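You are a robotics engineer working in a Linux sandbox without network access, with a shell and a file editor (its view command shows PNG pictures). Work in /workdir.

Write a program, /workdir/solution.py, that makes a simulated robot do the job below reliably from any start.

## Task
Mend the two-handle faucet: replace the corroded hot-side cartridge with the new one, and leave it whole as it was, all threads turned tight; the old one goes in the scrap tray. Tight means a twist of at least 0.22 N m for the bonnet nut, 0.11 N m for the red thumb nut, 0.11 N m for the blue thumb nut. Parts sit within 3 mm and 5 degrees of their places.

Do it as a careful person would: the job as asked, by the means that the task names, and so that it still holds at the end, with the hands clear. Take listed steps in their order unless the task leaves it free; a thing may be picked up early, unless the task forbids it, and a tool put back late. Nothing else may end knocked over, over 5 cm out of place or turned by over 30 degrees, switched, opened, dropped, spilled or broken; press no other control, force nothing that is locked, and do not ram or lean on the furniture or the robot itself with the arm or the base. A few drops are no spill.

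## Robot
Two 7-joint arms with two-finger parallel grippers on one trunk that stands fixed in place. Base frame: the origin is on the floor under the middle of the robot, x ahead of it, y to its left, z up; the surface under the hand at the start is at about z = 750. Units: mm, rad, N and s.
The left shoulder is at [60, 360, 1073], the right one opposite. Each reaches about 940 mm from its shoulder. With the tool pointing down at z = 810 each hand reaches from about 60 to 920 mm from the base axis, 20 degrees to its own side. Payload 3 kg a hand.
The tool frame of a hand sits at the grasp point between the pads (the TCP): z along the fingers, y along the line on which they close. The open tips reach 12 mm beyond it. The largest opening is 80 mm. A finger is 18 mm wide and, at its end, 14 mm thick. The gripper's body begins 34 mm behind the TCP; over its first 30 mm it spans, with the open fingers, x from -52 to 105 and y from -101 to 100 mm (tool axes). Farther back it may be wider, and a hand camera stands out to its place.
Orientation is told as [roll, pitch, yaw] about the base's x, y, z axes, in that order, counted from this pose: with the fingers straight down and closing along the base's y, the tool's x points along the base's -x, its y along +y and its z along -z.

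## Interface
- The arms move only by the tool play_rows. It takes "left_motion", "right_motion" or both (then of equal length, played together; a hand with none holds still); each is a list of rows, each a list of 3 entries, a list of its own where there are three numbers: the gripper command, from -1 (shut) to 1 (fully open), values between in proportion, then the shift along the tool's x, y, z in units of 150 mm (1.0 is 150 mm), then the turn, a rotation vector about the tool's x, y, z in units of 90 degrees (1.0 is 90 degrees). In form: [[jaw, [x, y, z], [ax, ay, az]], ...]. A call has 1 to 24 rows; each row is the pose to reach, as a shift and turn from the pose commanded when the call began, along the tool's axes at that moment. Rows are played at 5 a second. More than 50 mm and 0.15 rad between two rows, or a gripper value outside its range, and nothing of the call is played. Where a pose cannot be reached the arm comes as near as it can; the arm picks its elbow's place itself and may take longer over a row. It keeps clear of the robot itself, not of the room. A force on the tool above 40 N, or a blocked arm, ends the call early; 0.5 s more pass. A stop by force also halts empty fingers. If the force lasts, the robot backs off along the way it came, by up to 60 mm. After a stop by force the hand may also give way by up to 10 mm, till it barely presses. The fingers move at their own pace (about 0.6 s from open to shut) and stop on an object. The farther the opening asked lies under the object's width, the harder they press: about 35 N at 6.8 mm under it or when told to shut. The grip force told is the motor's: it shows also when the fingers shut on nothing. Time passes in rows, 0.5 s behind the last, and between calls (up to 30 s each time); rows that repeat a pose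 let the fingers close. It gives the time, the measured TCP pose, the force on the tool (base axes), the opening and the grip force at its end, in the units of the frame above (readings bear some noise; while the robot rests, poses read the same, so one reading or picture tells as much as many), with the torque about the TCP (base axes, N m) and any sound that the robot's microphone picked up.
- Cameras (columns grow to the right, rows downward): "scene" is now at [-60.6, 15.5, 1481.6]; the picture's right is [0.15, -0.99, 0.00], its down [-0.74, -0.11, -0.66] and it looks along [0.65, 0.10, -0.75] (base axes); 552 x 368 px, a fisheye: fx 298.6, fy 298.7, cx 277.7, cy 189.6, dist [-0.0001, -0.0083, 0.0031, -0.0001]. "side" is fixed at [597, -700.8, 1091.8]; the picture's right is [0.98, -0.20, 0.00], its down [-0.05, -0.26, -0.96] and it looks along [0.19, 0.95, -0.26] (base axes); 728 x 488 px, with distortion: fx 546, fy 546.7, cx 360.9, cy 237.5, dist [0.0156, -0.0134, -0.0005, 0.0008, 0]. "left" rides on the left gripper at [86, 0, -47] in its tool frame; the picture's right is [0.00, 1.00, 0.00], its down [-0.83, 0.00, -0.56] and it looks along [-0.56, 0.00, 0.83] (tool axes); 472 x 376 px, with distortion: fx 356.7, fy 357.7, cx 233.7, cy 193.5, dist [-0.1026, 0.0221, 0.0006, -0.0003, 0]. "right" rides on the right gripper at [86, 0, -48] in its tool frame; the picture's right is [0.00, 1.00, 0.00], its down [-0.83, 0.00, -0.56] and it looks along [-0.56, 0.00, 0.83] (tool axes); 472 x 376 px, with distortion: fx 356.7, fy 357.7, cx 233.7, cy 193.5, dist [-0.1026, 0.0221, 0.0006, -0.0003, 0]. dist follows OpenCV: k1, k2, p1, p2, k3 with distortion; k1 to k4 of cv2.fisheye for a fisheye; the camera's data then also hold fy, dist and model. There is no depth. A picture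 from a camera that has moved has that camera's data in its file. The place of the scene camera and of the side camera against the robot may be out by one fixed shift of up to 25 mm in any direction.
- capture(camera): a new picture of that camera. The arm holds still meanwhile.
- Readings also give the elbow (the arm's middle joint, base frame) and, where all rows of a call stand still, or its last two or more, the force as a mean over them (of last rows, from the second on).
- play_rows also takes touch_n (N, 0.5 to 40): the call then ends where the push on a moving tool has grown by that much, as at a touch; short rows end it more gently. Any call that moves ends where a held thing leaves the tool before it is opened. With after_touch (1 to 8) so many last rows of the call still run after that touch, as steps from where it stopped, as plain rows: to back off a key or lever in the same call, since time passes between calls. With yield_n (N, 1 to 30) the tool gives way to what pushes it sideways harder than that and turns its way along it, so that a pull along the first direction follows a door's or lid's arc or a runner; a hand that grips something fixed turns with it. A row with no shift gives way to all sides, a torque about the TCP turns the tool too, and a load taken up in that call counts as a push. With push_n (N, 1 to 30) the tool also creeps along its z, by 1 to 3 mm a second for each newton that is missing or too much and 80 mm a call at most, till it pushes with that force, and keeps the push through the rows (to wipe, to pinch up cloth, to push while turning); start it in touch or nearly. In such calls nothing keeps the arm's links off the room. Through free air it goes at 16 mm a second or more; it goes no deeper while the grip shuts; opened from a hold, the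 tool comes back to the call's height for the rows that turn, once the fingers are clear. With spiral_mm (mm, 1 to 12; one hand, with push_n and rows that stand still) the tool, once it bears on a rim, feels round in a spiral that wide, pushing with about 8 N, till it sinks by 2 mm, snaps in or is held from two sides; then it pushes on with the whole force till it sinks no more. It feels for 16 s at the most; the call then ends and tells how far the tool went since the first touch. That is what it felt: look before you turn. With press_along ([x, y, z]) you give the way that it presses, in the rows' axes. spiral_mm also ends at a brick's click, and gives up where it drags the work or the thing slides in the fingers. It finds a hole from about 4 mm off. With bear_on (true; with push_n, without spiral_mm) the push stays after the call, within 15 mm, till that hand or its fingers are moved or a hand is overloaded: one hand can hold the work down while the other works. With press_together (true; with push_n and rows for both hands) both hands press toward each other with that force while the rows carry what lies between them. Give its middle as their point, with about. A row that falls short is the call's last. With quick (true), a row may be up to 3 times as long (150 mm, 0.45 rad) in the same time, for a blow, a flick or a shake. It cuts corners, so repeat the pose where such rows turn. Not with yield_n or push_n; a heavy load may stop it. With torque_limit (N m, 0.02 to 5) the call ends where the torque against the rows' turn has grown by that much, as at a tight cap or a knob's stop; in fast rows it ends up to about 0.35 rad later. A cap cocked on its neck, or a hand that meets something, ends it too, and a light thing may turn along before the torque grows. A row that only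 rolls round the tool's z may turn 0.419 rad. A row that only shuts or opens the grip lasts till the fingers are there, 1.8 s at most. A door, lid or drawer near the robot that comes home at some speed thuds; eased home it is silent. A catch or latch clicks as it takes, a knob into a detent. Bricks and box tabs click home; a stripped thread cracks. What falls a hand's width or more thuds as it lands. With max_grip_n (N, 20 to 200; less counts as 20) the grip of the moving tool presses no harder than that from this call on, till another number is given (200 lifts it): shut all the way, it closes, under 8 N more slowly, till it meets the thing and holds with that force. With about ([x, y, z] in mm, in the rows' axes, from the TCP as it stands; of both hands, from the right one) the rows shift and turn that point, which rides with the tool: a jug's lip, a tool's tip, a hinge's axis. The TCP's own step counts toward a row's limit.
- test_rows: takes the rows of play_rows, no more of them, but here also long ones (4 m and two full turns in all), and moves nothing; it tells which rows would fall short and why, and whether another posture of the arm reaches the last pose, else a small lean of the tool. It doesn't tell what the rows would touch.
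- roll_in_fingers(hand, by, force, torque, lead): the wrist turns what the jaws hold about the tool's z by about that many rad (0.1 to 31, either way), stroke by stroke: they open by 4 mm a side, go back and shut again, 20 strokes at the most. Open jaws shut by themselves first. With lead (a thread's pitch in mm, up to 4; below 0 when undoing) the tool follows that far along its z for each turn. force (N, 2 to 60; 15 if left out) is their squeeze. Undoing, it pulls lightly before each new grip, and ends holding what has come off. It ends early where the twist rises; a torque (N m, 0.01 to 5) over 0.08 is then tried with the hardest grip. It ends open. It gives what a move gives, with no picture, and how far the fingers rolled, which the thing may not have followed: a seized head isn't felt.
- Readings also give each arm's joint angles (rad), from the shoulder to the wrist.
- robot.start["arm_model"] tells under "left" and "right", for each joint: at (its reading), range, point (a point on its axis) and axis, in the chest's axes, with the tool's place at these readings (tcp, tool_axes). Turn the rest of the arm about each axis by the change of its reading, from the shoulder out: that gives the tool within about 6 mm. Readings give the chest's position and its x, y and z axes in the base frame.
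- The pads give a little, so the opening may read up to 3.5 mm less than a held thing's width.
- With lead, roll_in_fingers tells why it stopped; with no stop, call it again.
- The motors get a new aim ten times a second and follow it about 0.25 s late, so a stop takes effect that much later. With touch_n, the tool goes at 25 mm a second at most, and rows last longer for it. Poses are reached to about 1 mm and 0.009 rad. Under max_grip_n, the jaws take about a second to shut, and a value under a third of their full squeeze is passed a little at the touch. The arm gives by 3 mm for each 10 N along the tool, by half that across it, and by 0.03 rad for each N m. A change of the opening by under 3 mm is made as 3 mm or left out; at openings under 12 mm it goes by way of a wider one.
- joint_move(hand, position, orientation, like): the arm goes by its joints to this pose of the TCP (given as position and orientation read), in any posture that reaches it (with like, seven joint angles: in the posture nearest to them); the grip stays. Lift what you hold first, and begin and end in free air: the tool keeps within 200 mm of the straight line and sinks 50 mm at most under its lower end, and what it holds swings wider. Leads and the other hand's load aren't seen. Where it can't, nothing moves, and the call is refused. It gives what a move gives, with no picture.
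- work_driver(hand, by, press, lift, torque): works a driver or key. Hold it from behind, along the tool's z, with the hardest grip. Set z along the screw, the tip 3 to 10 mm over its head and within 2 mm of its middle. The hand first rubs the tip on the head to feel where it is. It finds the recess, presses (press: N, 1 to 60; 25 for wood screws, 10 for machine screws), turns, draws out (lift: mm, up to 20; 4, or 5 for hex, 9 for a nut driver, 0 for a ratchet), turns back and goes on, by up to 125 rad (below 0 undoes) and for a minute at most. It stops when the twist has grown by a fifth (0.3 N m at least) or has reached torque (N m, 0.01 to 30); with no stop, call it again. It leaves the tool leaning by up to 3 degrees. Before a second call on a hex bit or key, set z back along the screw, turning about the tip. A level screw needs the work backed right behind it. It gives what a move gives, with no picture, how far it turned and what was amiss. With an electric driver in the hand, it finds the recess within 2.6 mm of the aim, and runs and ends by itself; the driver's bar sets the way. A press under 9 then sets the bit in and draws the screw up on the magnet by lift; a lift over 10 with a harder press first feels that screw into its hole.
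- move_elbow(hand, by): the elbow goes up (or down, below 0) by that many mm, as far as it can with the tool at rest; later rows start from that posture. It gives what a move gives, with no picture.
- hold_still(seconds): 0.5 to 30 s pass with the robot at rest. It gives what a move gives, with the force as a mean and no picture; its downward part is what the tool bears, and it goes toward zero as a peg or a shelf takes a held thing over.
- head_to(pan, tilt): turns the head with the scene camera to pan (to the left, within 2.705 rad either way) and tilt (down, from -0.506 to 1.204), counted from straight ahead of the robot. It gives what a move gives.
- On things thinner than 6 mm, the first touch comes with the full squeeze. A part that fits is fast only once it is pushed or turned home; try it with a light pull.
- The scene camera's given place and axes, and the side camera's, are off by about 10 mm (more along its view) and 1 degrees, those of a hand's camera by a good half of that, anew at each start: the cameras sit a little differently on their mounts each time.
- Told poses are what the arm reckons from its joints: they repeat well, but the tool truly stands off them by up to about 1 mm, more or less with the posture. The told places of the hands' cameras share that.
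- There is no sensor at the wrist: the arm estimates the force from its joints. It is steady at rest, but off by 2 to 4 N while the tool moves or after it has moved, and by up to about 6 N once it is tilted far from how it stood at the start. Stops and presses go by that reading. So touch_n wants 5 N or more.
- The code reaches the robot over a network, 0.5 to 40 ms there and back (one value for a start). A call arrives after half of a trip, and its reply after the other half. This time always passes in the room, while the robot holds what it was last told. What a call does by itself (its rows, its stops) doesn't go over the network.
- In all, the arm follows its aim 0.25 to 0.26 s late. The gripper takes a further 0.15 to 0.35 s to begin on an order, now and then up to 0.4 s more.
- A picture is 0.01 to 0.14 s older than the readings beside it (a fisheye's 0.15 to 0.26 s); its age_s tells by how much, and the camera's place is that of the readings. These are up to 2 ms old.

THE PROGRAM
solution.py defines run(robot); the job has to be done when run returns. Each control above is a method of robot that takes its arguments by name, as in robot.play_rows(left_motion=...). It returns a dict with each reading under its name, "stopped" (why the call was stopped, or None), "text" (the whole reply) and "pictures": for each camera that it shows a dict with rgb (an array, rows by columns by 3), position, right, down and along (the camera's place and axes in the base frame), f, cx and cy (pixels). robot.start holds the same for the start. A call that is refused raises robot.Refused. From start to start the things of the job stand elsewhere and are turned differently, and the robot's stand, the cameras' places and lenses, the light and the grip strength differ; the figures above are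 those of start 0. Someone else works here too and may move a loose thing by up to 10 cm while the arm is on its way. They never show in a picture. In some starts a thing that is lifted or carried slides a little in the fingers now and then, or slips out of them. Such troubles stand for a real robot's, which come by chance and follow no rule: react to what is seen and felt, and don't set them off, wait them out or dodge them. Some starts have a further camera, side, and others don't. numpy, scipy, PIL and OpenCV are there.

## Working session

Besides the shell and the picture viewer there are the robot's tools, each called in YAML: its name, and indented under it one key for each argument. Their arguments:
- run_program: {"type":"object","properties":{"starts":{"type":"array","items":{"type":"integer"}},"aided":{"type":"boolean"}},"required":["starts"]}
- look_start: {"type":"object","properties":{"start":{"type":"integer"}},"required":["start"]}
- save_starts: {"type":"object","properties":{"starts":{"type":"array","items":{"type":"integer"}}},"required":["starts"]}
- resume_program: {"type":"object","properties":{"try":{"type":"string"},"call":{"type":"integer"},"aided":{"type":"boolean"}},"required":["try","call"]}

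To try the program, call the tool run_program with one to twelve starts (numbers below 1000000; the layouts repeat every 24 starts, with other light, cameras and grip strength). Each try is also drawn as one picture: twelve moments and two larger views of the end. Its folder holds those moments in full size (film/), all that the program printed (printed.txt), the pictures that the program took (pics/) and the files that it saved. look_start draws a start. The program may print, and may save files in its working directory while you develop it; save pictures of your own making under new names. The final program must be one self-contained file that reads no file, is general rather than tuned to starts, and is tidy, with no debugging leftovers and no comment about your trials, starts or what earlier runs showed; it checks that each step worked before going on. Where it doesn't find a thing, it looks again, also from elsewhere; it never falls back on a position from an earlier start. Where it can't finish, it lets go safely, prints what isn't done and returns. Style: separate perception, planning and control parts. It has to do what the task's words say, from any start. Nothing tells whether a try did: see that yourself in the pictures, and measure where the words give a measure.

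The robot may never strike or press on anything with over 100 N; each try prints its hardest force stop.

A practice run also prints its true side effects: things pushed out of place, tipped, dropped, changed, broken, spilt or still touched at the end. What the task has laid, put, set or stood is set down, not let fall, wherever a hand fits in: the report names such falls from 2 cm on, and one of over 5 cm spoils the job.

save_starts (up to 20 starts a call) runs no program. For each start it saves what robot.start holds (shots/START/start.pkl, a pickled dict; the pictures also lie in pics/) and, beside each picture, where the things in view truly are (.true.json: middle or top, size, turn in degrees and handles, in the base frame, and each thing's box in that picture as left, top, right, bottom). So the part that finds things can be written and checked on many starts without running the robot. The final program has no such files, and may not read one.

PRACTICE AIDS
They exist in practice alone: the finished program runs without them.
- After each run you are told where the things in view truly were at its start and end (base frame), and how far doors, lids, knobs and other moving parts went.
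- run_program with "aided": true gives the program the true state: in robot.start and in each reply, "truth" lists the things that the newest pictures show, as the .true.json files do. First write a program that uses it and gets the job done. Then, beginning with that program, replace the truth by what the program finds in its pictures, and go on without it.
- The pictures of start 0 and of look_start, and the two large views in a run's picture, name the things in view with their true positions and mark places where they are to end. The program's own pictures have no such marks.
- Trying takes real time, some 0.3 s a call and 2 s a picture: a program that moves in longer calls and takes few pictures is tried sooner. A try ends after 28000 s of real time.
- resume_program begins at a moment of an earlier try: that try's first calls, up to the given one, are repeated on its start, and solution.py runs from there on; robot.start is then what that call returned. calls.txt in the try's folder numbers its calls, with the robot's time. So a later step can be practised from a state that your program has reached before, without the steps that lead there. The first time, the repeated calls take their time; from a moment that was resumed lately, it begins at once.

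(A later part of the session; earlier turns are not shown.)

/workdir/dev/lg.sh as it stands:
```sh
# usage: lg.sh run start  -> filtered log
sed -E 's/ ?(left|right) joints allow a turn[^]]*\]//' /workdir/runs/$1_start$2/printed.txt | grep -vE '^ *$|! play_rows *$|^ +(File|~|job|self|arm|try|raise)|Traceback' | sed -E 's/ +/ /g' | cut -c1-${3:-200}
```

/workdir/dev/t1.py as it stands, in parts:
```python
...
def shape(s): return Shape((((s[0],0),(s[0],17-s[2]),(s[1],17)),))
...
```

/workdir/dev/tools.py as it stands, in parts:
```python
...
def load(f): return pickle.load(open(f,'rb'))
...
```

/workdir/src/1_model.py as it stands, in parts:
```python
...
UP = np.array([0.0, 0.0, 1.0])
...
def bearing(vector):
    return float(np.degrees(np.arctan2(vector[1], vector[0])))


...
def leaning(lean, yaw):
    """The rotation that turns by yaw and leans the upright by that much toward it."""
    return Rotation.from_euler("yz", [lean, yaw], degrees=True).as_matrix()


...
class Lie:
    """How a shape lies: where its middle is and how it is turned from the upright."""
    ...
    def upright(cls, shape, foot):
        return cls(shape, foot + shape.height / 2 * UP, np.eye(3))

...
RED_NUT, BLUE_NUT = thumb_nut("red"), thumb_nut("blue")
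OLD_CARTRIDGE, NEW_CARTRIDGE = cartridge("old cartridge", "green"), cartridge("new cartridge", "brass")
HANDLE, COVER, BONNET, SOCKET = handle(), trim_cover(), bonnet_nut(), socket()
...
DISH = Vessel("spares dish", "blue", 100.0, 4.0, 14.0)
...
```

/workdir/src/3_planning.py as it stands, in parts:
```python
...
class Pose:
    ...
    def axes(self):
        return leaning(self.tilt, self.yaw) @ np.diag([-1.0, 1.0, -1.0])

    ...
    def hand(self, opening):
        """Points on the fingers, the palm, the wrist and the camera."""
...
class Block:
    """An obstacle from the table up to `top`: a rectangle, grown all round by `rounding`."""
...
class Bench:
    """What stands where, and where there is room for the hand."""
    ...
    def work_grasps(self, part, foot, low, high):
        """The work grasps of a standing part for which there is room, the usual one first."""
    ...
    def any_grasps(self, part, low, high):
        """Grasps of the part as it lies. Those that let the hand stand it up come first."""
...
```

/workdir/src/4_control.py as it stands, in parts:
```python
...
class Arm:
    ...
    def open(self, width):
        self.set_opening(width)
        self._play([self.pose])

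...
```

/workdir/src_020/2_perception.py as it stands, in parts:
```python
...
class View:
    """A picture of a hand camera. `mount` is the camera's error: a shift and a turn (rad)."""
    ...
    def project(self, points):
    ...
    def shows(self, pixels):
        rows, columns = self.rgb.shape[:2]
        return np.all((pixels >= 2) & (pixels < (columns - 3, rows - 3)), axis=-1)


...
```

```bash
cd /workdir; grep -lE "left the tool|slipped|thud" runs/0[01]*/printed.txt runs/020*/printed.txt; for f in $(grep -lE "left the tool|slipped" runs/0[01]*/printed.txt runs/020*/printed.txt); do echo "=== $f"; grep -vE '^ *$' $f | sed -E 's/ +/ /g' | grep -m1 -B5 -A5 -E "left the tool|slipped" | cut -c1-230; done; echo; bash dev/lg.sh 023 70 200 | grep -B14 -A14 "jams on" | head -50
```

```text
runs/013_start1/printed.txt
runs/013_start11/printed.txt
runs/013_start13/printed.txt
runs/013_start14/printed.txt
runs/013_start2/printed.txt
runs/013_start20/printed.txt
runs/013_start5/printed.txt
runs/013_start8/printed.txt
runs/015_start24/printed.txt
runs/015_start25/printed.txt
runs/015_start26/printed.txt
runs/015_start27/printed.txt
runs/015_start28/printed.txt
runs/015_start29/printed.txt
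runs/015_start30/printed.txt
runs/015_start31/printed.txt
runs/015_start32/printed.txt
runs/015_start33/printed.txt
runs/015_start34/printed.txt
runs/015_start35/printed.txt
runs/017_start35/printed.txt
=== runs/013_start1/printed.txt
 775.1 #604 feel R P[757.9 -38.7 880. ]y54 -> True pt=[757.9 -38.5 878.9] e=[ 0. 0.2 -1.1] lead=0.0 gap=36.5 F=[-0.1 -1.6 -2. ] Mz=0.08
 776.4 #605 close_on R blue thumb nut [757.9 -38.7 866. ] 54.31 30.00 -> True pt=[757.5 -38.3 878.9] e=[-0.4 0.4 -1.1] lead=-0.1 gap=21.0 F=[-2.3 -0.9 -2.6] Mz=0.13 hang=12.9
 780.7 #611 stroke R -5.69 0.00 -> True pt=[758.1 -38. 879.5] e=[ 0.3 0.7 -0.5] lead=-0.1 gap=21.0 F=[-0.7 3.2 -1.9] Mz=0.16
 780.7 #611 T blue thum(757,-38,874 y-111 t0)
Stopped: the blue thumb nut does not get tight. Not done: make sure that the blue thumb nut is tight.
 782.8 #613 ! play_rows stopped in row 5 (right hand): the held thing left the tool; the commanded pose is now the measured one
 782.8 #613 T blue thum(748,-75,893 y-113 t5) two-handl(717,26,826 y-96 t5) new cartr(770,124,841 y-12 t5) trim cove(770,122,822 y-97 t5) faucet ha(770,125,855 y-98 t5) trim cove(748,-78,838 y-95 t5) faucet ha(748,-76,871 y-96 t5)
Traceback (most recent call last):
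 File "solution.py", line 1112, in run
 try: _run(_Robot(robot))
 ~~~~^^^^^^^^^^^^^^^
=== runs/013_start11/printed.txt
 771.5 #570 stroke L -177.84 1.00 -> True pt=[774.7 262.2 879.4] e=[1. 0.5 0.9] lead=0.0 gap=21.4 F=[-1.5 0.7 -0.8] Mz=-0.13
 771.5 #570 T blue thum(773,60,874 y-90 t0) two-handl(731,162,816 y-90 t0) faucet ha(773,60,852 y-90 t0) red thumb(774,263,874 y148 t0)
 784.3 #579 stroke L -177.84 1.00 -> True pt=[774.4 262.9 878.5] e=[0.7 1.2 0.8] lead=0.0 gap=21.4 F=[ 0. 2.9 -1. ] Mz=0.32
 784.3 #579 T new cartr(776,264,838 y-34 t0) trim cove(776,264,818 y-90 t0) faucet ha(777,264,852 y-93 t0) red thumb(776,264,874 y128 t0)
Stopped: the red thumb nut does not take on its thread. Not done: fit and tighten the red thumb nut; check the height of the hot side; make sure that the blue thumb nut is tight.
 790.8 #583 ! play_rows stopped in row 3 (left hand): the held thing left the tool; the commanded pose is now the measured one
 790.8 #583 T blue thum(771,64,874 y-90 t0) two-handl(729,166,816 y-90 t0) new cartr(773,266,838 y-34 t0) trim cove(773,266,818 y-90 t0) faucet ha(774,267,852 y-92 t0) trim cove(772,64,818 y-90 t0) faucet ha(771,64,852 y-90 t0) re
Traceback (most recent call last):
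 File "solution.py", line 1112, in run
 try: _run(_Robot(robot))
 ~~~~^^^^^^^^^^^^^^^
=== runs/013_start13/printed.txt
 737.8 #550 stroke L -185.54 1.00 -> True pt=[773.6 162.5 878.4] e=[0.6 0.8 0.1] lead=0.0 gap=20.7 F=[0.9 3.9 0.4] Mz=0.06
 737.8 #550 T faucet ha(773,162,852 y-117 t0) red thumb(773,163,874 y-169 t0)
 749.5 #559 ! play_rows stopped in row 10 (left hand): the force on the tool passed its limit at 40 N (the readings are from after the stop); the commanded pose is now the measured one
 751.1 #560 X stroke Trouble stopped in row 10 (left hand): the force on the tool passed its limit at 40 N (the readings are from after the stop); the commanded pose is now the measured one
Stopped: stopped in row 10 (left hand): the force on the tool passed its limit at 40 N (the readings are from after the stop); the commanded pose is now the measured one. Not done: fit and tighten the red thumb nut; check the heig
 752.5 #561 ! play_rows stopped in row 4 (left hand): the held thing left the tool; the commanded pose is now the measured one
 752.5 #561 T blue thum(768,-13,874 y-91 t0) two-handl(728,90,816 y-91 t0) new cartr(773,191,838 y17 t0) trim cove(773,190,818 y-92 t0) faucet ha(773,190,852 y-120 t0) trim cove(768,-13,818 y-91 t0) faucet ha(768,-13,852 y-91 t0) 
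Traceback (most recent call last):
 File "solution.py", line 1112, in run
 try: _run(_Robot(robot))
 ~~~~^^^^^^^^^^^^^^^
=== runs/013_start14/printed.txt
 631.4 #478 STEP fit the handle rt=2341
 636.1 #481 best_match S2white [652.8 200.2 749.9] 8 -> ([653.6 200.1 749.9],0.78) p36
 638.2 #484 best_match S2white [653.6 200.1 749.9] 6 -> ([653.3 199.7 749.9],0.77) p37
 641.4 #486 feel L P[653.3 199.7 770.9]y0 -> True pt=[653.2 199.8 770.2] e=[-0.1 0.1 -0.6] lead=0.0 gap=57.5 F=[-1.4 2. -1.1] Mz=0.06
 642.6 #487 close_on L handle [653.3 199.7 749.9] 0.26 -> True pt=[653.3 200. 770.6] e=[-0.1 0.3 -0.2] lead=0.1 gap=43.7 F=[-0.5 1.7 0.3] Mz=0.01 hang=20.8
 643.8 #488 ! play_rows stopped in row 2 (left hand): the held thing left the tool; the commanded pose is now the measured one
Stopped: the handle has slipped out of the fingers. Not done: fit the handle; fit and tighten the red thumb nut; check the height of the hot side; make sure that the blue thumb nut is tight.
 651.2 #492 END rt=2388
=== runs/013_start2/printed.txt
 734.0 #562 stroke L -185.56 1.00 -> True pt=[773. 162. 878.9] e=[0.1 0.6 0.4] lead=0.0 gap=21.0 F=[-0.9 1.5 0.3] Mz=0.3
 734.0 #562 T trim cove(772,-40,818 y-90 t0) red thumb(773,162,874 y157 t0)
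 744.8 #571 ! play_rows stopped in row 2 (left hand): the force on the tool passed its limit at 40 N (the readings are from after the stop); the commanded pose is now the measured one
 746.3 #572 X stroke Trouble stopped in row 2 (left hand): the force on the tool passed its limit at 40 N (the readings are from after the stop); the commanded pose is now the measured one
Stopped: stopped in row 2 (left hand): the force on the tool passed its limit at 40 N (the readings are from after the stop); the commanded pose is now the measured one. Not done: fit and tighten the red thumb nut; check the heigh
 747.7 #573 ! play_rows stopped in row 4 (left hand): the held thing left the tool; the commanded pose is now the measured one
 747.7 #573 T blue thum(774,-13,876 y-91 t2) two-handl(733,92,821 y-91 t2) new cartr(778,192,848 y-2 t2) trim cove(778,192,828 y-90 t2) faucet ha(777,191,862 y-91 t2) trim cove(774,-10,820 y-91 t2) faucet ha(774,-12,854 y-91 t2) r
Traceback (most recent call last):
 File "solution.py", line 1112, in run
 try: _run(_Robot(robot))
 ~~~~^^^^^^^^^^^^^^^
=== runs/013_start20/printed.txt
 729.8 #564 stroke L -185.62 1.00 -> True pt=[774.9 162.7 878.2] e=[0.9 2.3 0.9] lead=0.0 gap=21.6 F=[3.8 2.1 1.7] Mz=0.15
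 729.8 #564 T blue thum(765,-40,874 y-93 t0) two-handl(727,64,816 y-93 t0) new cartr(775,163,838 y-12 t0) trim cove(775,162,818 y-93 t0) faucet ha(775,162,852 y-92 t0) trim cove(766,-39,818 y-93 t0) faucet ha(765,-40,852 y-93 t0) 
 740.6 #573 ! play_rows stopped in row 2 (left hand): the force on the tool passed its limit at 40 N (the readings are from after the stop); the commanded pose is now the measured one
 742.1 #574 X stroke Trouble stopped in row 2 (left hand): the force on the tool passed its limit at 40 N (the readings are from after the stop); the commanded pose is now the measured one
Stopped: stopped in row 2 (left hand): the force on the tool passed its limit at 40 N (the readings are from after the stop); the commanded pose is now the measured one. Not done: fit and tighten the red thumb nut; check the heigh
 743.3 #575 ! play_rows stopped in row 4 (left hand): the held thing left the tool; the commanded pose is now the measured one
 743.3 #575 T blue thum(767,-24,874 y-92 t0) two-handl(729,80,816 y-93 t0) new cartr(776,179,838 y-12 t0) trim cove(776,179,818 y-90 t0) faucet ha(776,178,852 y-92 t0) trim cove(767,-24,818 y-93 t0) faucet ha(767,-24,852 y-93 t0) 
Traceback (most recent call last):
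 File "solution.py", line 1112, in run
 try: _run(_Robot(robot))
 ~~~~^^^^^^^^^^^^^^^
=== runs/013_start5/printed.txt
 727.4 #546 stroke L -181.61 1.00 -> True pt=[772.9 213.7 877.6] e=[ 0. 0.2 -0.2] lead=0.0 gap=21.1 F=[ 0.6 -0.2 1.5] Mz=-0.07
 727.4 #546 T red thumb(773,212,874 y-171 t0)
 738.3 #555 ! play_rows stopped in row 9 (left hand): the force on the tool passed its limit at 40 N (the readings are from after the stop); the commanded pose is now the measured one
 739.8 #556 X stroke Trouble stopped in row 9 (left hand): the force on the tool passed its limit at 40 N (the readings are from after the stop); the commanded pose is now the measured one
Stopped: stopped in row 9 (left hand): the force on the tool passed its limit at 40 N (the readings are from after the stop); the commanded pose is now the measured one. Not done: fit and tighten the red thumb nut; check the heigh
 741.5 #557 ! play_rows heard: thud stopped in row 6 (left hand): the held thing left the tool; the commanded pose is now the measured one
 741.5 #557 T blue thum(767,78,877 y-87 t3) two-handl(720,181,823 y-87 t3) new cartr(758,282,851 y-12 t3) trim cove(758,283,831 y-93 t3) faucet ha(758,282,865 y-89 t3) trim cove(767,81,821 y-81 t3) faucet ha(767,79,855 y-87 t3) re
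Traceback (most recent call last):
 File "solution.py", line 1112, in run
 try: _run(_Robot(robot))
 ~~~~^^^^^^^^^^^^^^^
=== runs/013_start8/printed.txt
 333.4 #233 best_match S3green [ 597.1 -140.3 750.4] 8 -> ([ 596.7 -140.9 750.4],0.73) p23
 335.1 #236 best_match S3green [ 596.7 -140.9 750.4] 6 -> ([ 596.7 -140.4 750.4],0.75) p24
 339.6 #238 feel R P[ 596.7 -140.4 798.4]y0 -> True pt=[ 596.9 -141.5 797.7] e=[ 0.2 -1.1 -0.7] lead=0.0 gap=26.6 F=[2.3 1.5 2.5] Mz=0.09
 340.8 #239 close_on R old cartridge [ 596.7 -140.4 750.4] 0.00 -> True pt=[ 596.7 -140.7 797.6] e=[ 0.3 -0.3 -0.8] lead=-0.3 gap=11.5 F=[ 0.6 -1.2 1. ] Mz=-0.01 hang=47.2
 341.7 #240 T corroded (597,-141,807 y-90 t0)
 343.0 #241 ! play_rows stopped in row 4 (right hand): the held thing left the tool; the commanded pose is now the measured one
 343.0 #241 T corroded (593,-194,762 y158 t103)
 344.5 #242 T corroded (592,-204,759 y163 t99)
Stopped: the old cartridge has slipped out of the fingers. Not done: put the old cartridge in the scrap tray; fit the new cartridge; fit and tighten the bonnet nut; fit the trim cover; fit the handle; fit and tighten the red thumb
 348.8 #245 END rt=1144
=== runs/015_start31/printed.txt
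 282.1 #196 best_match S2brass [593.7 330.7 749.2] 8 -> ([593.4 333.6 749.2],0.90) p14
 285.6 #199 best_match S2brass [593.4 333.6 749.2] 6 -> ([593.5 333.8 749.2],0.86) p15
 289.5 #201 feel L P[593.5 333.8 762.8]y90 -> True pt=[593.3 333.8 763.3] e=[-0.2 -0. 0.6] lead=0.0 gap=49.7 F=[-0.1 1.2 1.5] Mz=-0.04
 290.7 #202 close_on L bonnet nut [593.5 333.8 749.2] 89.94 -> True pt=[593.3 333.8 763.3] e=[-0.2 -0. 0.6] lead=0.0 gap=34.6 F=[0.7 1.1 1.5] Mz=-0.07 hang=14.1
 291.7 #203 T bonnet nu(594,334,779 y-105 t0)
 293.1 #204 ! play_rows stopped in row 4 (left hand): the held thing left the tool; the commanded pose is now the measured one
 293.1 #204 T bonnet nu(631,335,759 y-104 t0)
 296.2 #206 DROP bonnet nut REAL rel hot [-142.3 174.2] z 759.0 from 38.0 tilt 0 yaw -104.0
 298.4 #209 best_match S2brass [631. 335. 749.2] 8 -> ([630.6 334.3 749.2],0.88) p16
 300.7 #212 best_match S2brass [630.6 334.3 749.2] 6 -> ([630.3 334.3 749.2],0.86) p17
 304.0 #214 feel L P[630.3 334.3 762.8]y90 -> True pt=[630.7 334.3 763.4] e=[0.4 0. 0.7] lead=0.0 gap=50.0 F=[0.1 0.2 1.5] Mz=-0.07
=== runs/015_start32/printed.txt
 257.7 #177 T bonnet nu(774,112,822 y-170 t0)
 264.7 #181 T bonnet nu(774,112,822 y-109 t0)
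 271.8 #185 T bonnet nu(774,112,822 y-49 t0)
 273.2 #187 pulls_free L -> True pt=[774.6 111.6 831.5] e=[ 0.3 0.4 -0.3] lead=0.0 gap=34.6 F=[-1. 0.9 0.7] Mz=0.08
 273.2 #187 T bonnet nu(774,112,828 y-49 t0)
 274.4 #188 ! play_rows stopped in row 4 (left hand): the held thing left the tool; the commanded pose is now the measured one
 274.4 #188 T bonnet nu(774,112,822 y-50 t0)
Stopped: the bonnet nut has slipped out of the fingers. Not done: exp.
 284.9 #193 END rt=789
=== runs/015_start35/printed.txt
 346.7 #243 DROP trim cover lift rel hot [-169.8 91.1] z 766.0 from 14.0 tilt 0 yaw -93.0
 347.7 #245 best_match S3 [604. 353. 749.2] 8 -> ([604.1 353.3 749.2],0.68) p27
 350.3 #248 best_match S3 [604.1 353.3 749.2] 6 -> ([604.4 353.8 749.2],0.78) p28
 353.8 #250 feel L P[604.4 353.8 771.2]y90 -> True pt=[604.9 353.6 771.5] e=[ 0.4 -0.2 0.4] lead=0.0 gap=63.4 F=[-0.1 1.3 -0.6] Mz=-0.04
 355.4 #251 close_on L trim cover [604.4 353.8 749.2] 89.58 -> True pt=[605. 353.8 771.6] e=[ 0.5 -0.2 0.5] lead=0.2 gap=48.5 F=[-0.6 0.7 2.1] Mz=-0.05 hang=22.5
 356.9 #252 ! play_rows stopped in row 2 (left hand): the held thing left the tool; the commanded pose is now the measured one
 356.9 #252 T trim cove(605,353,766 y-96 t0)
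 358.4 #253 T trim cove(615,353,766 y-97 t0)
 360.1 #254 DROP trim cover REAL rel hot [-132.8 90.1] z 766.0 from 36.0 tilt 0 yaw -96.0
 363.5 #257 T trim cove(640,352,766 y-96 t0)
 363.5 #257 best_match S3 [641. 352. 749.2] 8 -> ([640.3 352.2 749.2],0.69) p29
=== runs/017_start35/printed.txt
start 355.4 [605.0, 356.1, 774.6] gap 48.5 grip 20.2 F [-0.6, 0.7, 2.1] None [([606.0, 353.0, 766.0], 0)]
lift 356.4 [604.2, 356.2, 794.2] gap 42.0 grip 0.0 F [0.1, 0.5, -1.2] stopped in row 2 (left hand): the held thing left the tool; the commanded pose is now the measured one [([605.0, 350.0, 766.0], 0)]
Traceback (most recent call last):

 443.1 #281 T bonnet nu(773,62,822 y-80 t0)
 443.1 #281 insert L bonnet nut 114.90 -> None pt=[773.1 61.7 813. ] e=[-0.9 0.1 0. ] gap=34.8 F=[-3.7 -1.5 -2.3] off=[-8.6 0. 14.8]
 448.1 #288 stroke L 85.03 1.50 -> True pt=[772.9 61.7 813. ] e=[-1.1 0.1 0.8] gap=34.8 F=[ 1. -4.2 -3.1]
 448.1 #288 T bonnet nu(773,62,822 y-110 t0)
 457.4 #297 stroke L 85.03 1.50 -> True pt=[773.1 60.9 812.6] e=[-1.4 -0.4 0.2] gap=34.8 F=[-5.1 -2.1 -3. ]
 457.4 #297 T bonnet nu(773,62,822 y-170 t0)
 467.0 #306 stroke L 85.03 1.50 -> True pt=[773. 60.8 811.9] e=[-1.5 -0.5 0.2] gap=34.8 F=[-4.6 -1. -1.6]
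 467.0 #306 T bonnet nu(773,62,821 y130 t0)
 477.3 #315 stroke L 85.03 1.50 -> True pt=[773. 60.9 812. ] e=[-1.7 -0.2 0.4] gap=34.8 F=[-4.3 -4. -2.5]
 477.3 #315 T bonnet nu(773,62,821 y70 t0)
 488.3 #324 stroke L 85.03 1.50 -> True pt=[772.8 60.9 811.6] e=[-1. -0.8 -0.1] gap=34.8 F=[-5.6 -5. -0.9]
 488.3 #324 T bonnet nu(773,62,821 y10 t0)
 496.9 #332 stroke L 85.03 1.50 -> False pt=[773.2 61.2 811.6] e=[-0.5 -0.5 0.7] gap=34.8 F=[-2.4 -4. -3.1]
 496.9 #332 T bonnet nu(773,62,821 y-24 t0)
While trying to fit the bonnet nut: the bonnet nut jams on its thread.
 504.1 #336 STEP fit the bonnet nut rt=1659
 508.6 #338 best_match S3brass [774. 61.6 811.7] 8 -> ([773.5 61.7 811.7],0.67) p39
 512.8 #340 sink L 811.68 -> -0.74 pt=[773.8 61.7 810.9] e=[ 0.3 -0.1 -0.7] gap=49.6 F=[-0.8 -2.1 -4. ]
 514.1 #341 close_on L G(bonnet nut,P[773.5 61.7 811.7]y115t40,w35/50) 30.00 -> None pt=[773.2 61.6 811.7] e=[-0. -0.7 -0.5] gap=34.8 F=[ 0.4 -4. -2.9] off=[-8.8 -0. 13.6]
 518.4 #347 stroke L 145.15 1.50 -> True pt=[773.1 61.8 811.8] e=[-0.1 -0.5 -0.6] gap=34.8 F=[-0.5 -2.8 0. ]
 518.4 #347 T bonnet nu(773,62,821 y7 t0)
 524.9 #351 T bonnet nu(773,62,821 y69 t0)
 531.8 #355 T bonnet nu(773,62,821 y130 t0)
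 538.8 #359 T bonnet nu(773,62,822 y-170 t0)
 545.4 #363 T bonnet nu(773,62,822 y-110 t0)
 546.8 #365 pulls_free L -> False pt=[773.5 62. 812.8] e=[-0.1 -0.6 0. ] gap=34.8 F=[ 0.4 -5.4 -2.3]
 553.4 #369 T bonnet nu(773,62,822 y-49 t0)
 554.8 #371 pulls_free L -> True pt=[773.9 61.2 819.1] e=[ 0.4 -0.6 -0.1] gap=34.8 F=[ 0.8 -2.6 -1.9]
 554.8 #371 T bonnet nu(773,62,828 y-49 t0)
```

```bash
cd /workdir; for d in runs/020_* runs/023_*; do r=${d#runs/}; bash dev/lg.sh ${r%_*} ${r#*start} 200 | awk -v r=$r '/STEP/{st=$0} / sink /{v=$7; if (v>2.2 || v<-2.5) print r, substr(st,index(st,"STEP"),32), $1,$2,$3,$4,$5,$6,$7}' | head -4; done; python3 - <<'E'
from PIL import Image
import glob
print(sorted(glob.glob('/workdir/runs/023_start63/film/*')))
E
```

```text
020_start38 STEP fit the red thumb nut rt=23 791.3 #534 sink L 868.95 -> 3.60
020_start40 STEP fit the bonnet nut rt=1294 429.4 #276 sink L 812.45 -> 5.60
020_start42 STEP fit the red thumb nut rt=22 731.9 #512 sink L 868.95 -> 4.70
020_start43 STEP take off the bonnet nut rt= 305.2 #199 sink L 749.35 -> 3.97
020_start45 STEP take off the red thumb nut  104.1 #65 sink L 749.80 -> 2.30
023_start61 STEP take off the handle rt=383 178.4 #107 sink L 796.49 -> 21.25
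023_start61 STEP take off the handle rt=538 241.4 #136 sink L 795.97 -> 20.55
023_start61 STEP take off the handle rt=717 306.0 #165 sink L 796.40 -> 20.65
023_start61 STEP take off the handle rt=887 368.4 #194 sink L 796.32 -> 20.85
023_start62 STEP take off the trim cover rt= 326.9 #155 sink L 752.91 -> 11.40
023_start63 STEP take off the bonnet nut rt= 424.7 #253 sink L 753.62 -> 18.31
023_start63 STEP fit the bonnet nut rt=1538 581.3 #354 sink L 749.95 -> 8.59
023_start63 STEP fit the bonnet nut rt=1574 645.6 #389 sink L 749.95 -> 8.99
023_start63 STEP fit the bonnet nut rt=1691 708.9 #424 sink L 749.95 -> 8.59
023_start66 STEP take off the bonnet nut rt= 301.9 #189 sink L 748.95 -> 2.97
023_start69 STEP fit the handle rt=2131 831.7 #564 sink L 752.95 -> 14.27
023_start69 STEP fit the red thumb nut rt=24 916.3 #612 sink L 869.00 -> 4.10
['/workdir/runs/023_start63/film/00_0s.png', '/workdir/runs/023_start63/film/01_45s.png', '/workdir/runs/023_start63/film/02_68s.png', '/workdir/runs/023_start63/film/03_106s.png', '/workdir/runs/023_start63/film/04_157s.png', '/workdir/runs/023_start63/film/05_197s.png', '/workdir/runs/023_start63/film/06_274s.png', '/workdir/runs/023_start63/film/07_342s.png', '/workdir/runs/023_start63/film/08_483s.png', '/workdir/runs/023_start63/film/09_670s.png', '/workdir/runs/023_start63/film/10_753s.png', '/workdir/runs/023_start63/film/11_861s.png']
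```

View /workdir/runs/023_start63/film.png

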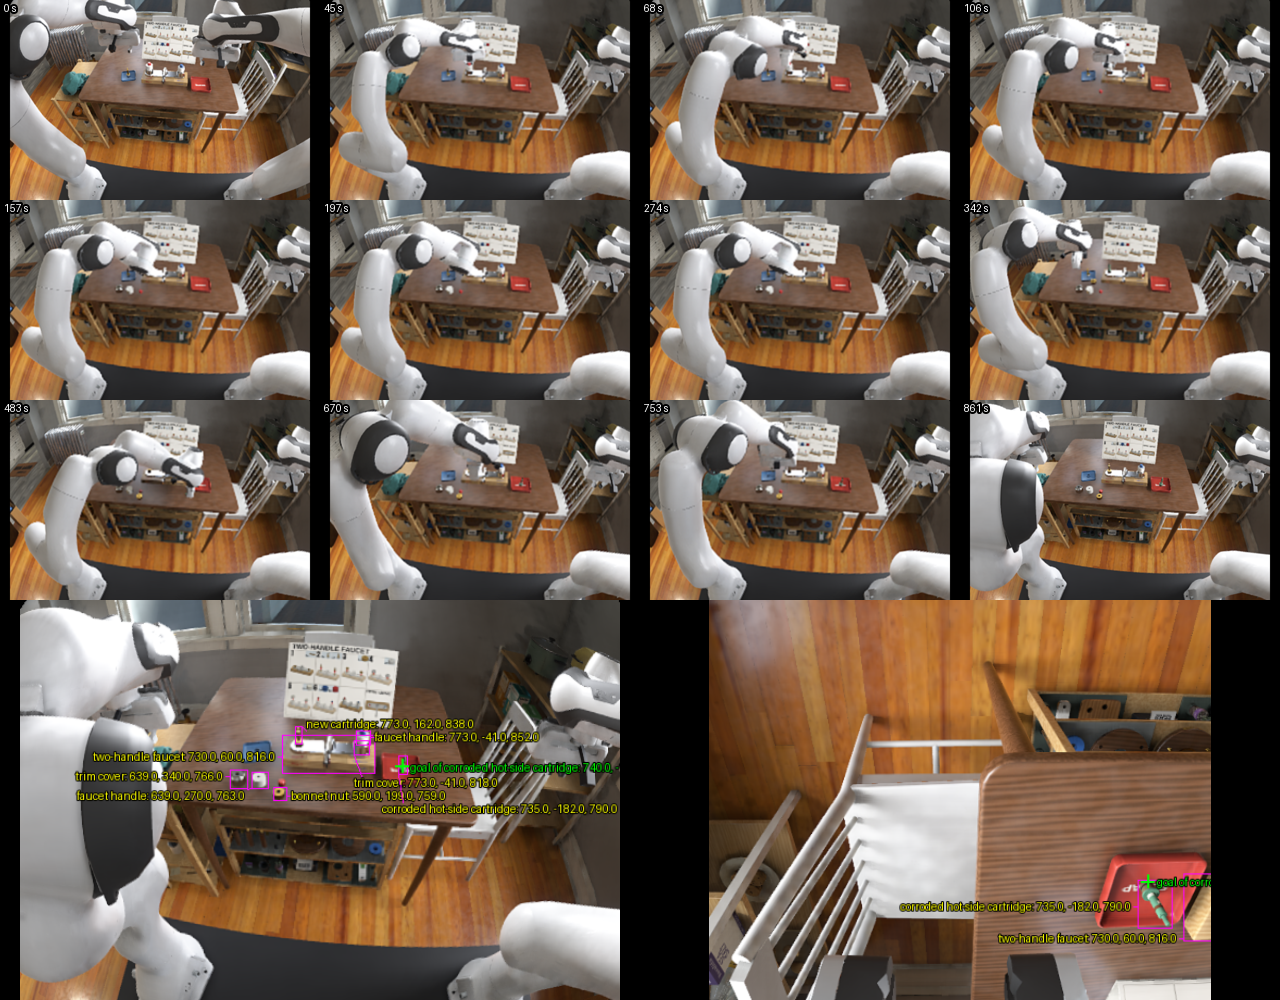

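```bash
cd /workdir; cat > /tmp/c.py <<'E'
import glob, pickle
exec(''.join(open(f).read() for f in sorted(glob.glob('/workdir/src/[1-9]_*.py'))))
np.set_printoptions(precision=1,suppress=True)
b=Bench(); b.hot=np.array([773.,162,866]); b.cold=np.array([773.,-42,866]); b.stack=[SOCKET,NEW_CARTRIDGE]
for p,xy in ((RED_NUT,(637.5,199)),(HANDLE,(638,270)),(COVER,(638.5,340)),(BONNET,(590.3,199))): b.lies[p]=Lie.upright(p.shape,np.array([*xy,750.]))
for g in islice(b.work_grasps(BONNET,b.lies[BONNET].foot,-180,90),6):
    pts=g.pose.hand(g.opening); print(g.pose.yaw,[ (p.name, round(float(np.min(np.where(np.hypot(*(pts-l.foot)[:,:2].T)<p.shape.radius+10,pts[:,2]-750-p.shape.height,99))),1)) for p,l in b.lies.items()])
d=pickle.load(open('/workdir/runs/023_start63/p066.pkl','rb')); print(d['tcp'],bearing(np.cross(d['axes'][:,1],UP)))
cv2.imwrite('/tmp/a.png',cv2.resize(d['pic']['rgb'][...,::-1],None,fx=2,fy=2))
E
python3 /tmp/c.py; grep -n "^35[2-5]" runs/023_start63/calls.txt | cut -c1-400
```

```text
60.0 [('red thumb nut', 1.4), ('handle', 11.7), ('trim cover', 59.7), ('bonnet nut', -16.4)]
45.0 [('red thumb nut', 1.4), ('handle', 11.7), ('trim cover', 75.1), ('bonnet nut', -16.4)]
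135.0 [('red thumb nut', 62.8), ('handle', 3.3), ('trim cover', 12.6), ('bonnet nut', -16.4)]
30.0 [('red thumb nut', 12.8), ('handle', 11.7), ('trim cover', 38.7), ('bonnet nut', -16.4)]
150.0 [('red thumb nut', 62.8), ('handle', 20.6), ('trim cover', 99.0), ('bonnet nut', -16.4)]
60.0 [('red thumb nut', 1.4), ('handle', 11.7), ('trim cover', 59.7), ('bonnet nut', -16.4)]
[591.5 201.3 809.2] 59.8575634039718
352:352 576.8 s play_rows
353:353 580.1 s play_rows
354:354 581.3 s play_rows
355:355 583.2 s play_rows
```

View /tmp/a.png

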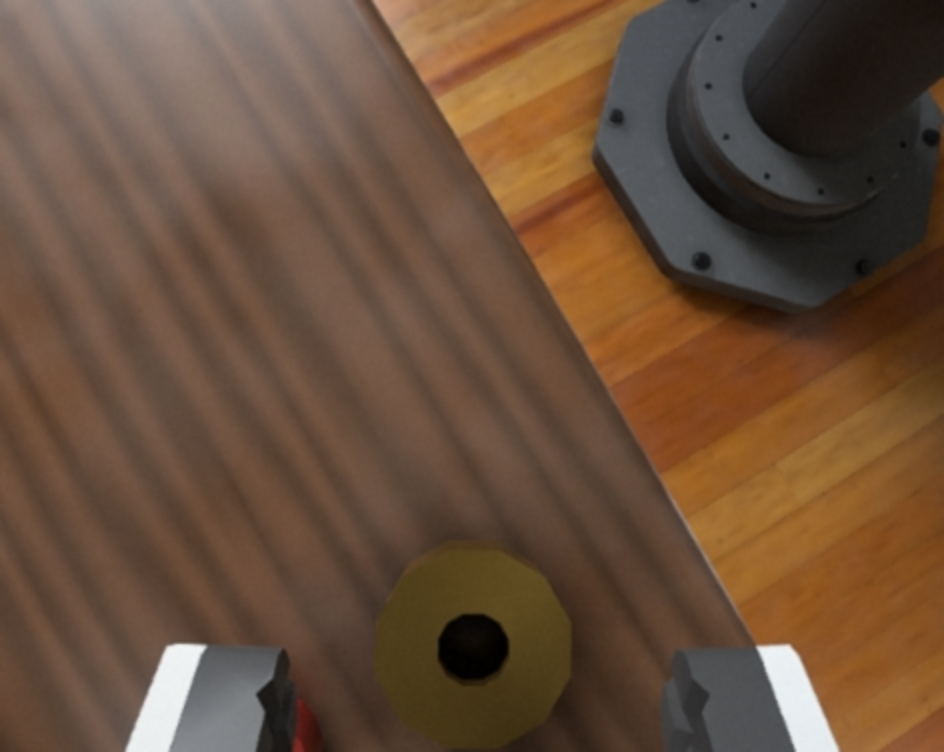

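```bash
cd /workdir; cat > /tmp/c.py <<'E'
import glob, pickle
exec(''.join(open(f).read() for f in sorted(glob.glob('/workdir/src/[1-9]_*.py'))))
np.set_printoptions(precision=1,suppress=True)
b=Bench(); b.hot=np.array([773.,162,866]); b.cold=np.array([773.,-42,866]); b.stack=[SOCKET,OLD_CARTRIDGE,BONNET,COVER]
b.vessels[DISH]=Block(np.array([764.,313,754]),754,0,19,(50,50))
b.lies[RED_NUT]=Lie.upright(RED_NUT.shape,np.array([637,199,750.]))
b.lies[NEW_CARTRIDGE]=Lie.upright(NEW_CARTRIDGE.shape,np.array([764,313,754.]))
b.lies[HANDLE]=Lie(HANDLE.shape,np.array([734.2,193.4,808.4]),leaning(26,135))
gs=b.any_grasps(HANDLE,-14-170,-14+110); print(len(gs))
for g in gs[:14]:
    p=g.pose; print(round(p.yaw),p.tilt,g.opening,p.tcp, 'bump',p.tcp+p.axes@(-52,0,-45), 'cam',p.tcp+p.axes@(45,0,-28), p.tcp+p.axes@(100,0,-28))
st=pickle.load(open('/workdir/shots/60/start.pkl','rb'))
for j in st['arm_model']['left']['joints'] if 'joints' in st['arm_model']['left'] else st['arm_model']['left']: print(j if not isinstance(j,dict) else j['range'])
ims=[cv2.resize(pickle.load(open(f'/workdir/runs/023_start61/p0{k}.pkl','rb'))['pic']['rgb'][...,::-1],None,fx=1.3,fy=1.3) for k in (21,22,23,24)]
cv2.imwrite('/tmp/a.png',np.vstack([np.hstack(ims[:2]),np.hstack(ims[2:])]))
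E
python3 /tmp/c.py; ls runs/023_start61/film runs/023_start62/film; ls shots/6*/pics | grep -c side
```

```text
12
-45 0 57.8 [734.2 193.4 808.7] bump [771.  156.6 853.7] cam [702.4 225.2 836.7] [663.5 264.1 836.7]
-45 -15.0 57.8 [734.2 193.4 808.4] bump [761.5 166.1 865.3] cam [698.3 229.3 823.8] [660.8 266.8 809.6]
-60 0 57.8 [734.2 193.4 808.7] bump [760.2 148.4 853.7] cam [711.7 232.4 836.7] [684.2 280.  836.7]
-30 0 57.8 [734.2 193.4 808.7] bump [779.2 167.4 853.7] cam [695.2 215.9 836.7] [647.6 243.4 836.7]
-45 0 50.8 [734.2 193.4 808.4] bump [771.  156.6 853.4] cam [702.4 225.2 836.4] [663.5 264.1 836.4]
-30 -15.0 57.8 [734.2 193.4 808.4] bump [767.6 174.1 865.3] cam [690.3 218.8 823.8] [644.3 245.3 809.6]
-45 -15.0 50.8 [734.2 193.4 808.4] bump [761.5 166.1 865.3] cam [698.3 229.3 823.8] [660.8 266.8 809.6]
-60 -15.0 57.8 [734.2 193.4 812.5] bump [753.5 160.  869.4] cam [708.8 237.3 827.9] [682.3 283.3 813.6]
-60 0 50.8 [734.2 193.4 808.4] bump [760.2 148.4 853.4] cam [711.7 232.4 836.4] [684.2 280.  836.4]
-30 0 50.8 [734.2 193.4 808.4] bump [779.2 167.4 853.4] cam [695.2 215.9 836.4] [647.6 243.4 836.4]
-30 -15.0 50.8 [734.2 193.4 808.4] bump [767.6 174.1 865.3] cam [690.3 218.8 823.8] [644.3 245.3 809.6]
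-60 -15.0 50.8 [734.2 193.4 808.4] bump [753.5 160.  865.3] cam [708.8 237.3 823.8] [682.3 283.3 809.6]
at
range
point
axis
slides
tcp
tool_axes
runs/023_start61/film:
00_0s.png
01_22s.png
02_47s.png
03_72s.png
04_93s.png
05_117s.png
06_142s.png
07_188s.png
08_238s.png
09_303s.png
10_367s.png
11_441s.png

runs/023_start62/film:
00_0s.png
01_41s.png
02_78s.png
03_103s.png
04_154s.png
05_251s.png
06_394s.png
07_541s.png
08_741s.png
09_867s.png
10_1016s.png
11_1156s.png
33
```

View /tmp/a.png

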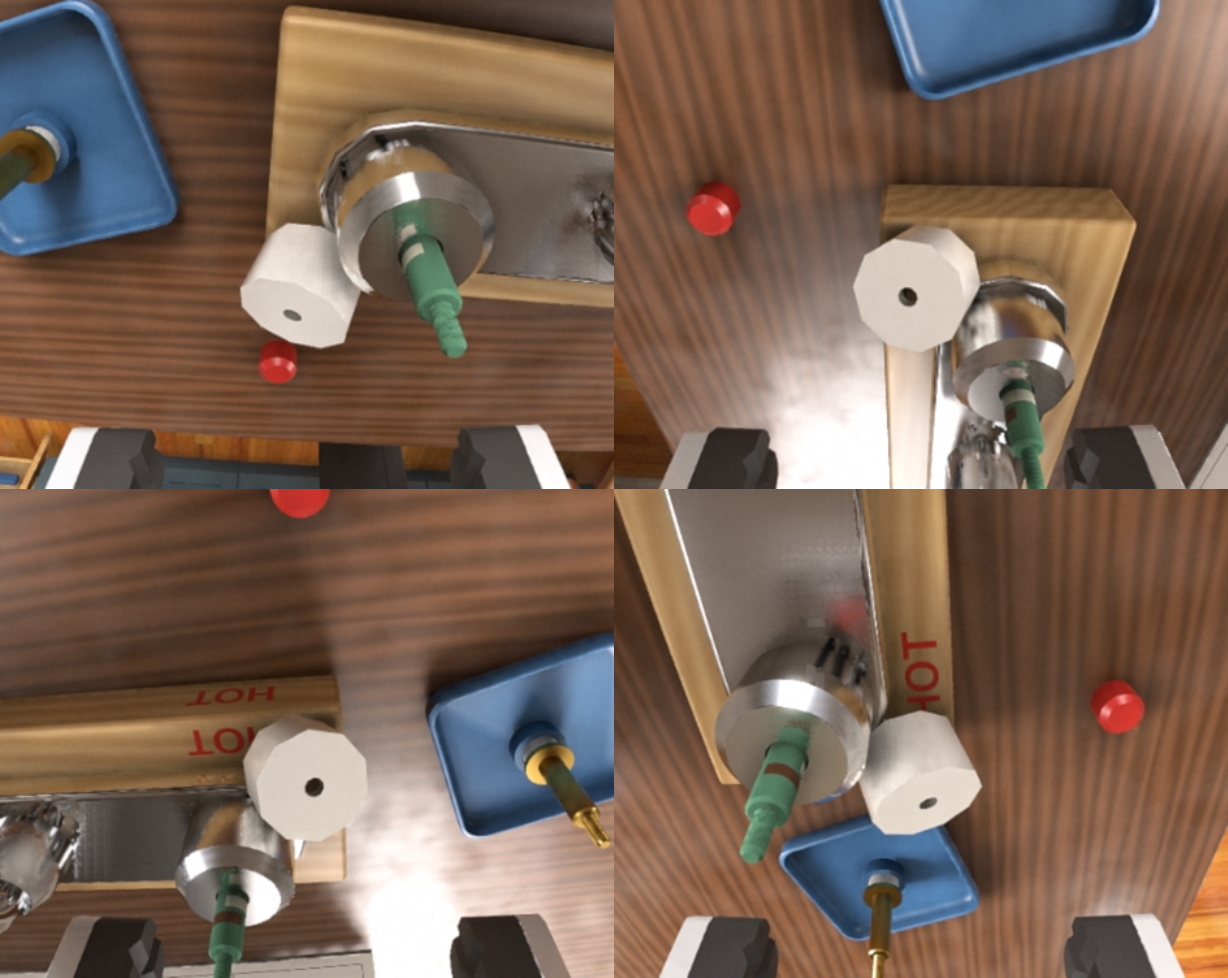

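```bash
cd /workdir; cat > /tmp/c.py <<'E'
import glob, pickle
exec(''.join(open(f).read() for f in sorted(glob.glob('/workdir/src/[1-9]_*.py'))))
np.set_printoptions(precision=1,suppress=True)
ims=[]
for s in range(60,72):
    st=pickle.load(open(f'/workdir/shots/{s}/start.pkl','rb'))
    if s==60: print(np.round(st['arm_model']['left']['range'],2).tolist())
    if 'side' not in st['pictures']: continue
    v=View(st['pictures']['side'],np.zeros(6))
    for side in ('right','left'):
        p=np.array(st[side+'_position']); u=v.project(p+(0,0,60)); d=np.linalg.norm(p-v.place)
        if not v.shows(u+(0,-70)) or d>800: continue
        h=int(150*v.focal[0]/d)
        im=cv2.getRectSubPix(st['pictures']['side']['rgb'][...,::-1].copy(),(2*h,2*h),tuple(map(float,u)))
        ims.append(cv2.resize(im,(450,450),interpolation=cv2.INTER_CUBIC)); print(s,side,v.place,p)
ims=(ims+[ims[0]*0]*6)[:6]
cv2.imwrite('/tmp/a.png',np.vstack([np.hstack(ims[:3]),np.hstack(ims[3:])]))
E
python3 /tmp/c.py
```

```text
[[-2.86, 2.86], [-1.73, 1.73], [-2.86, 2.86], [0.1, 3.04], [-2.86, 2.86], [-0.58, 3.12], [-3.65, 2.08]]
63 left [ 560.5  728.  1239.2] [ 610.   272.6 1069.2]
65 right [ 398.7 -616.4 1233.1] [ 506.5 -233.3 1078.3]
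66 left [ 421.2  678.6 1230.9] [ 618.4  315.2 1067.6]
68 left [ 561.   760.7 1114.7] [ 587.7  204.7 1046. ]
70 left [ 302.7  474.9 1258.5] [ 565.9  162.4 1103.9]
71 left [ 328.5  574.  1237.5] [ 504.3  133.4 1091.7]
```

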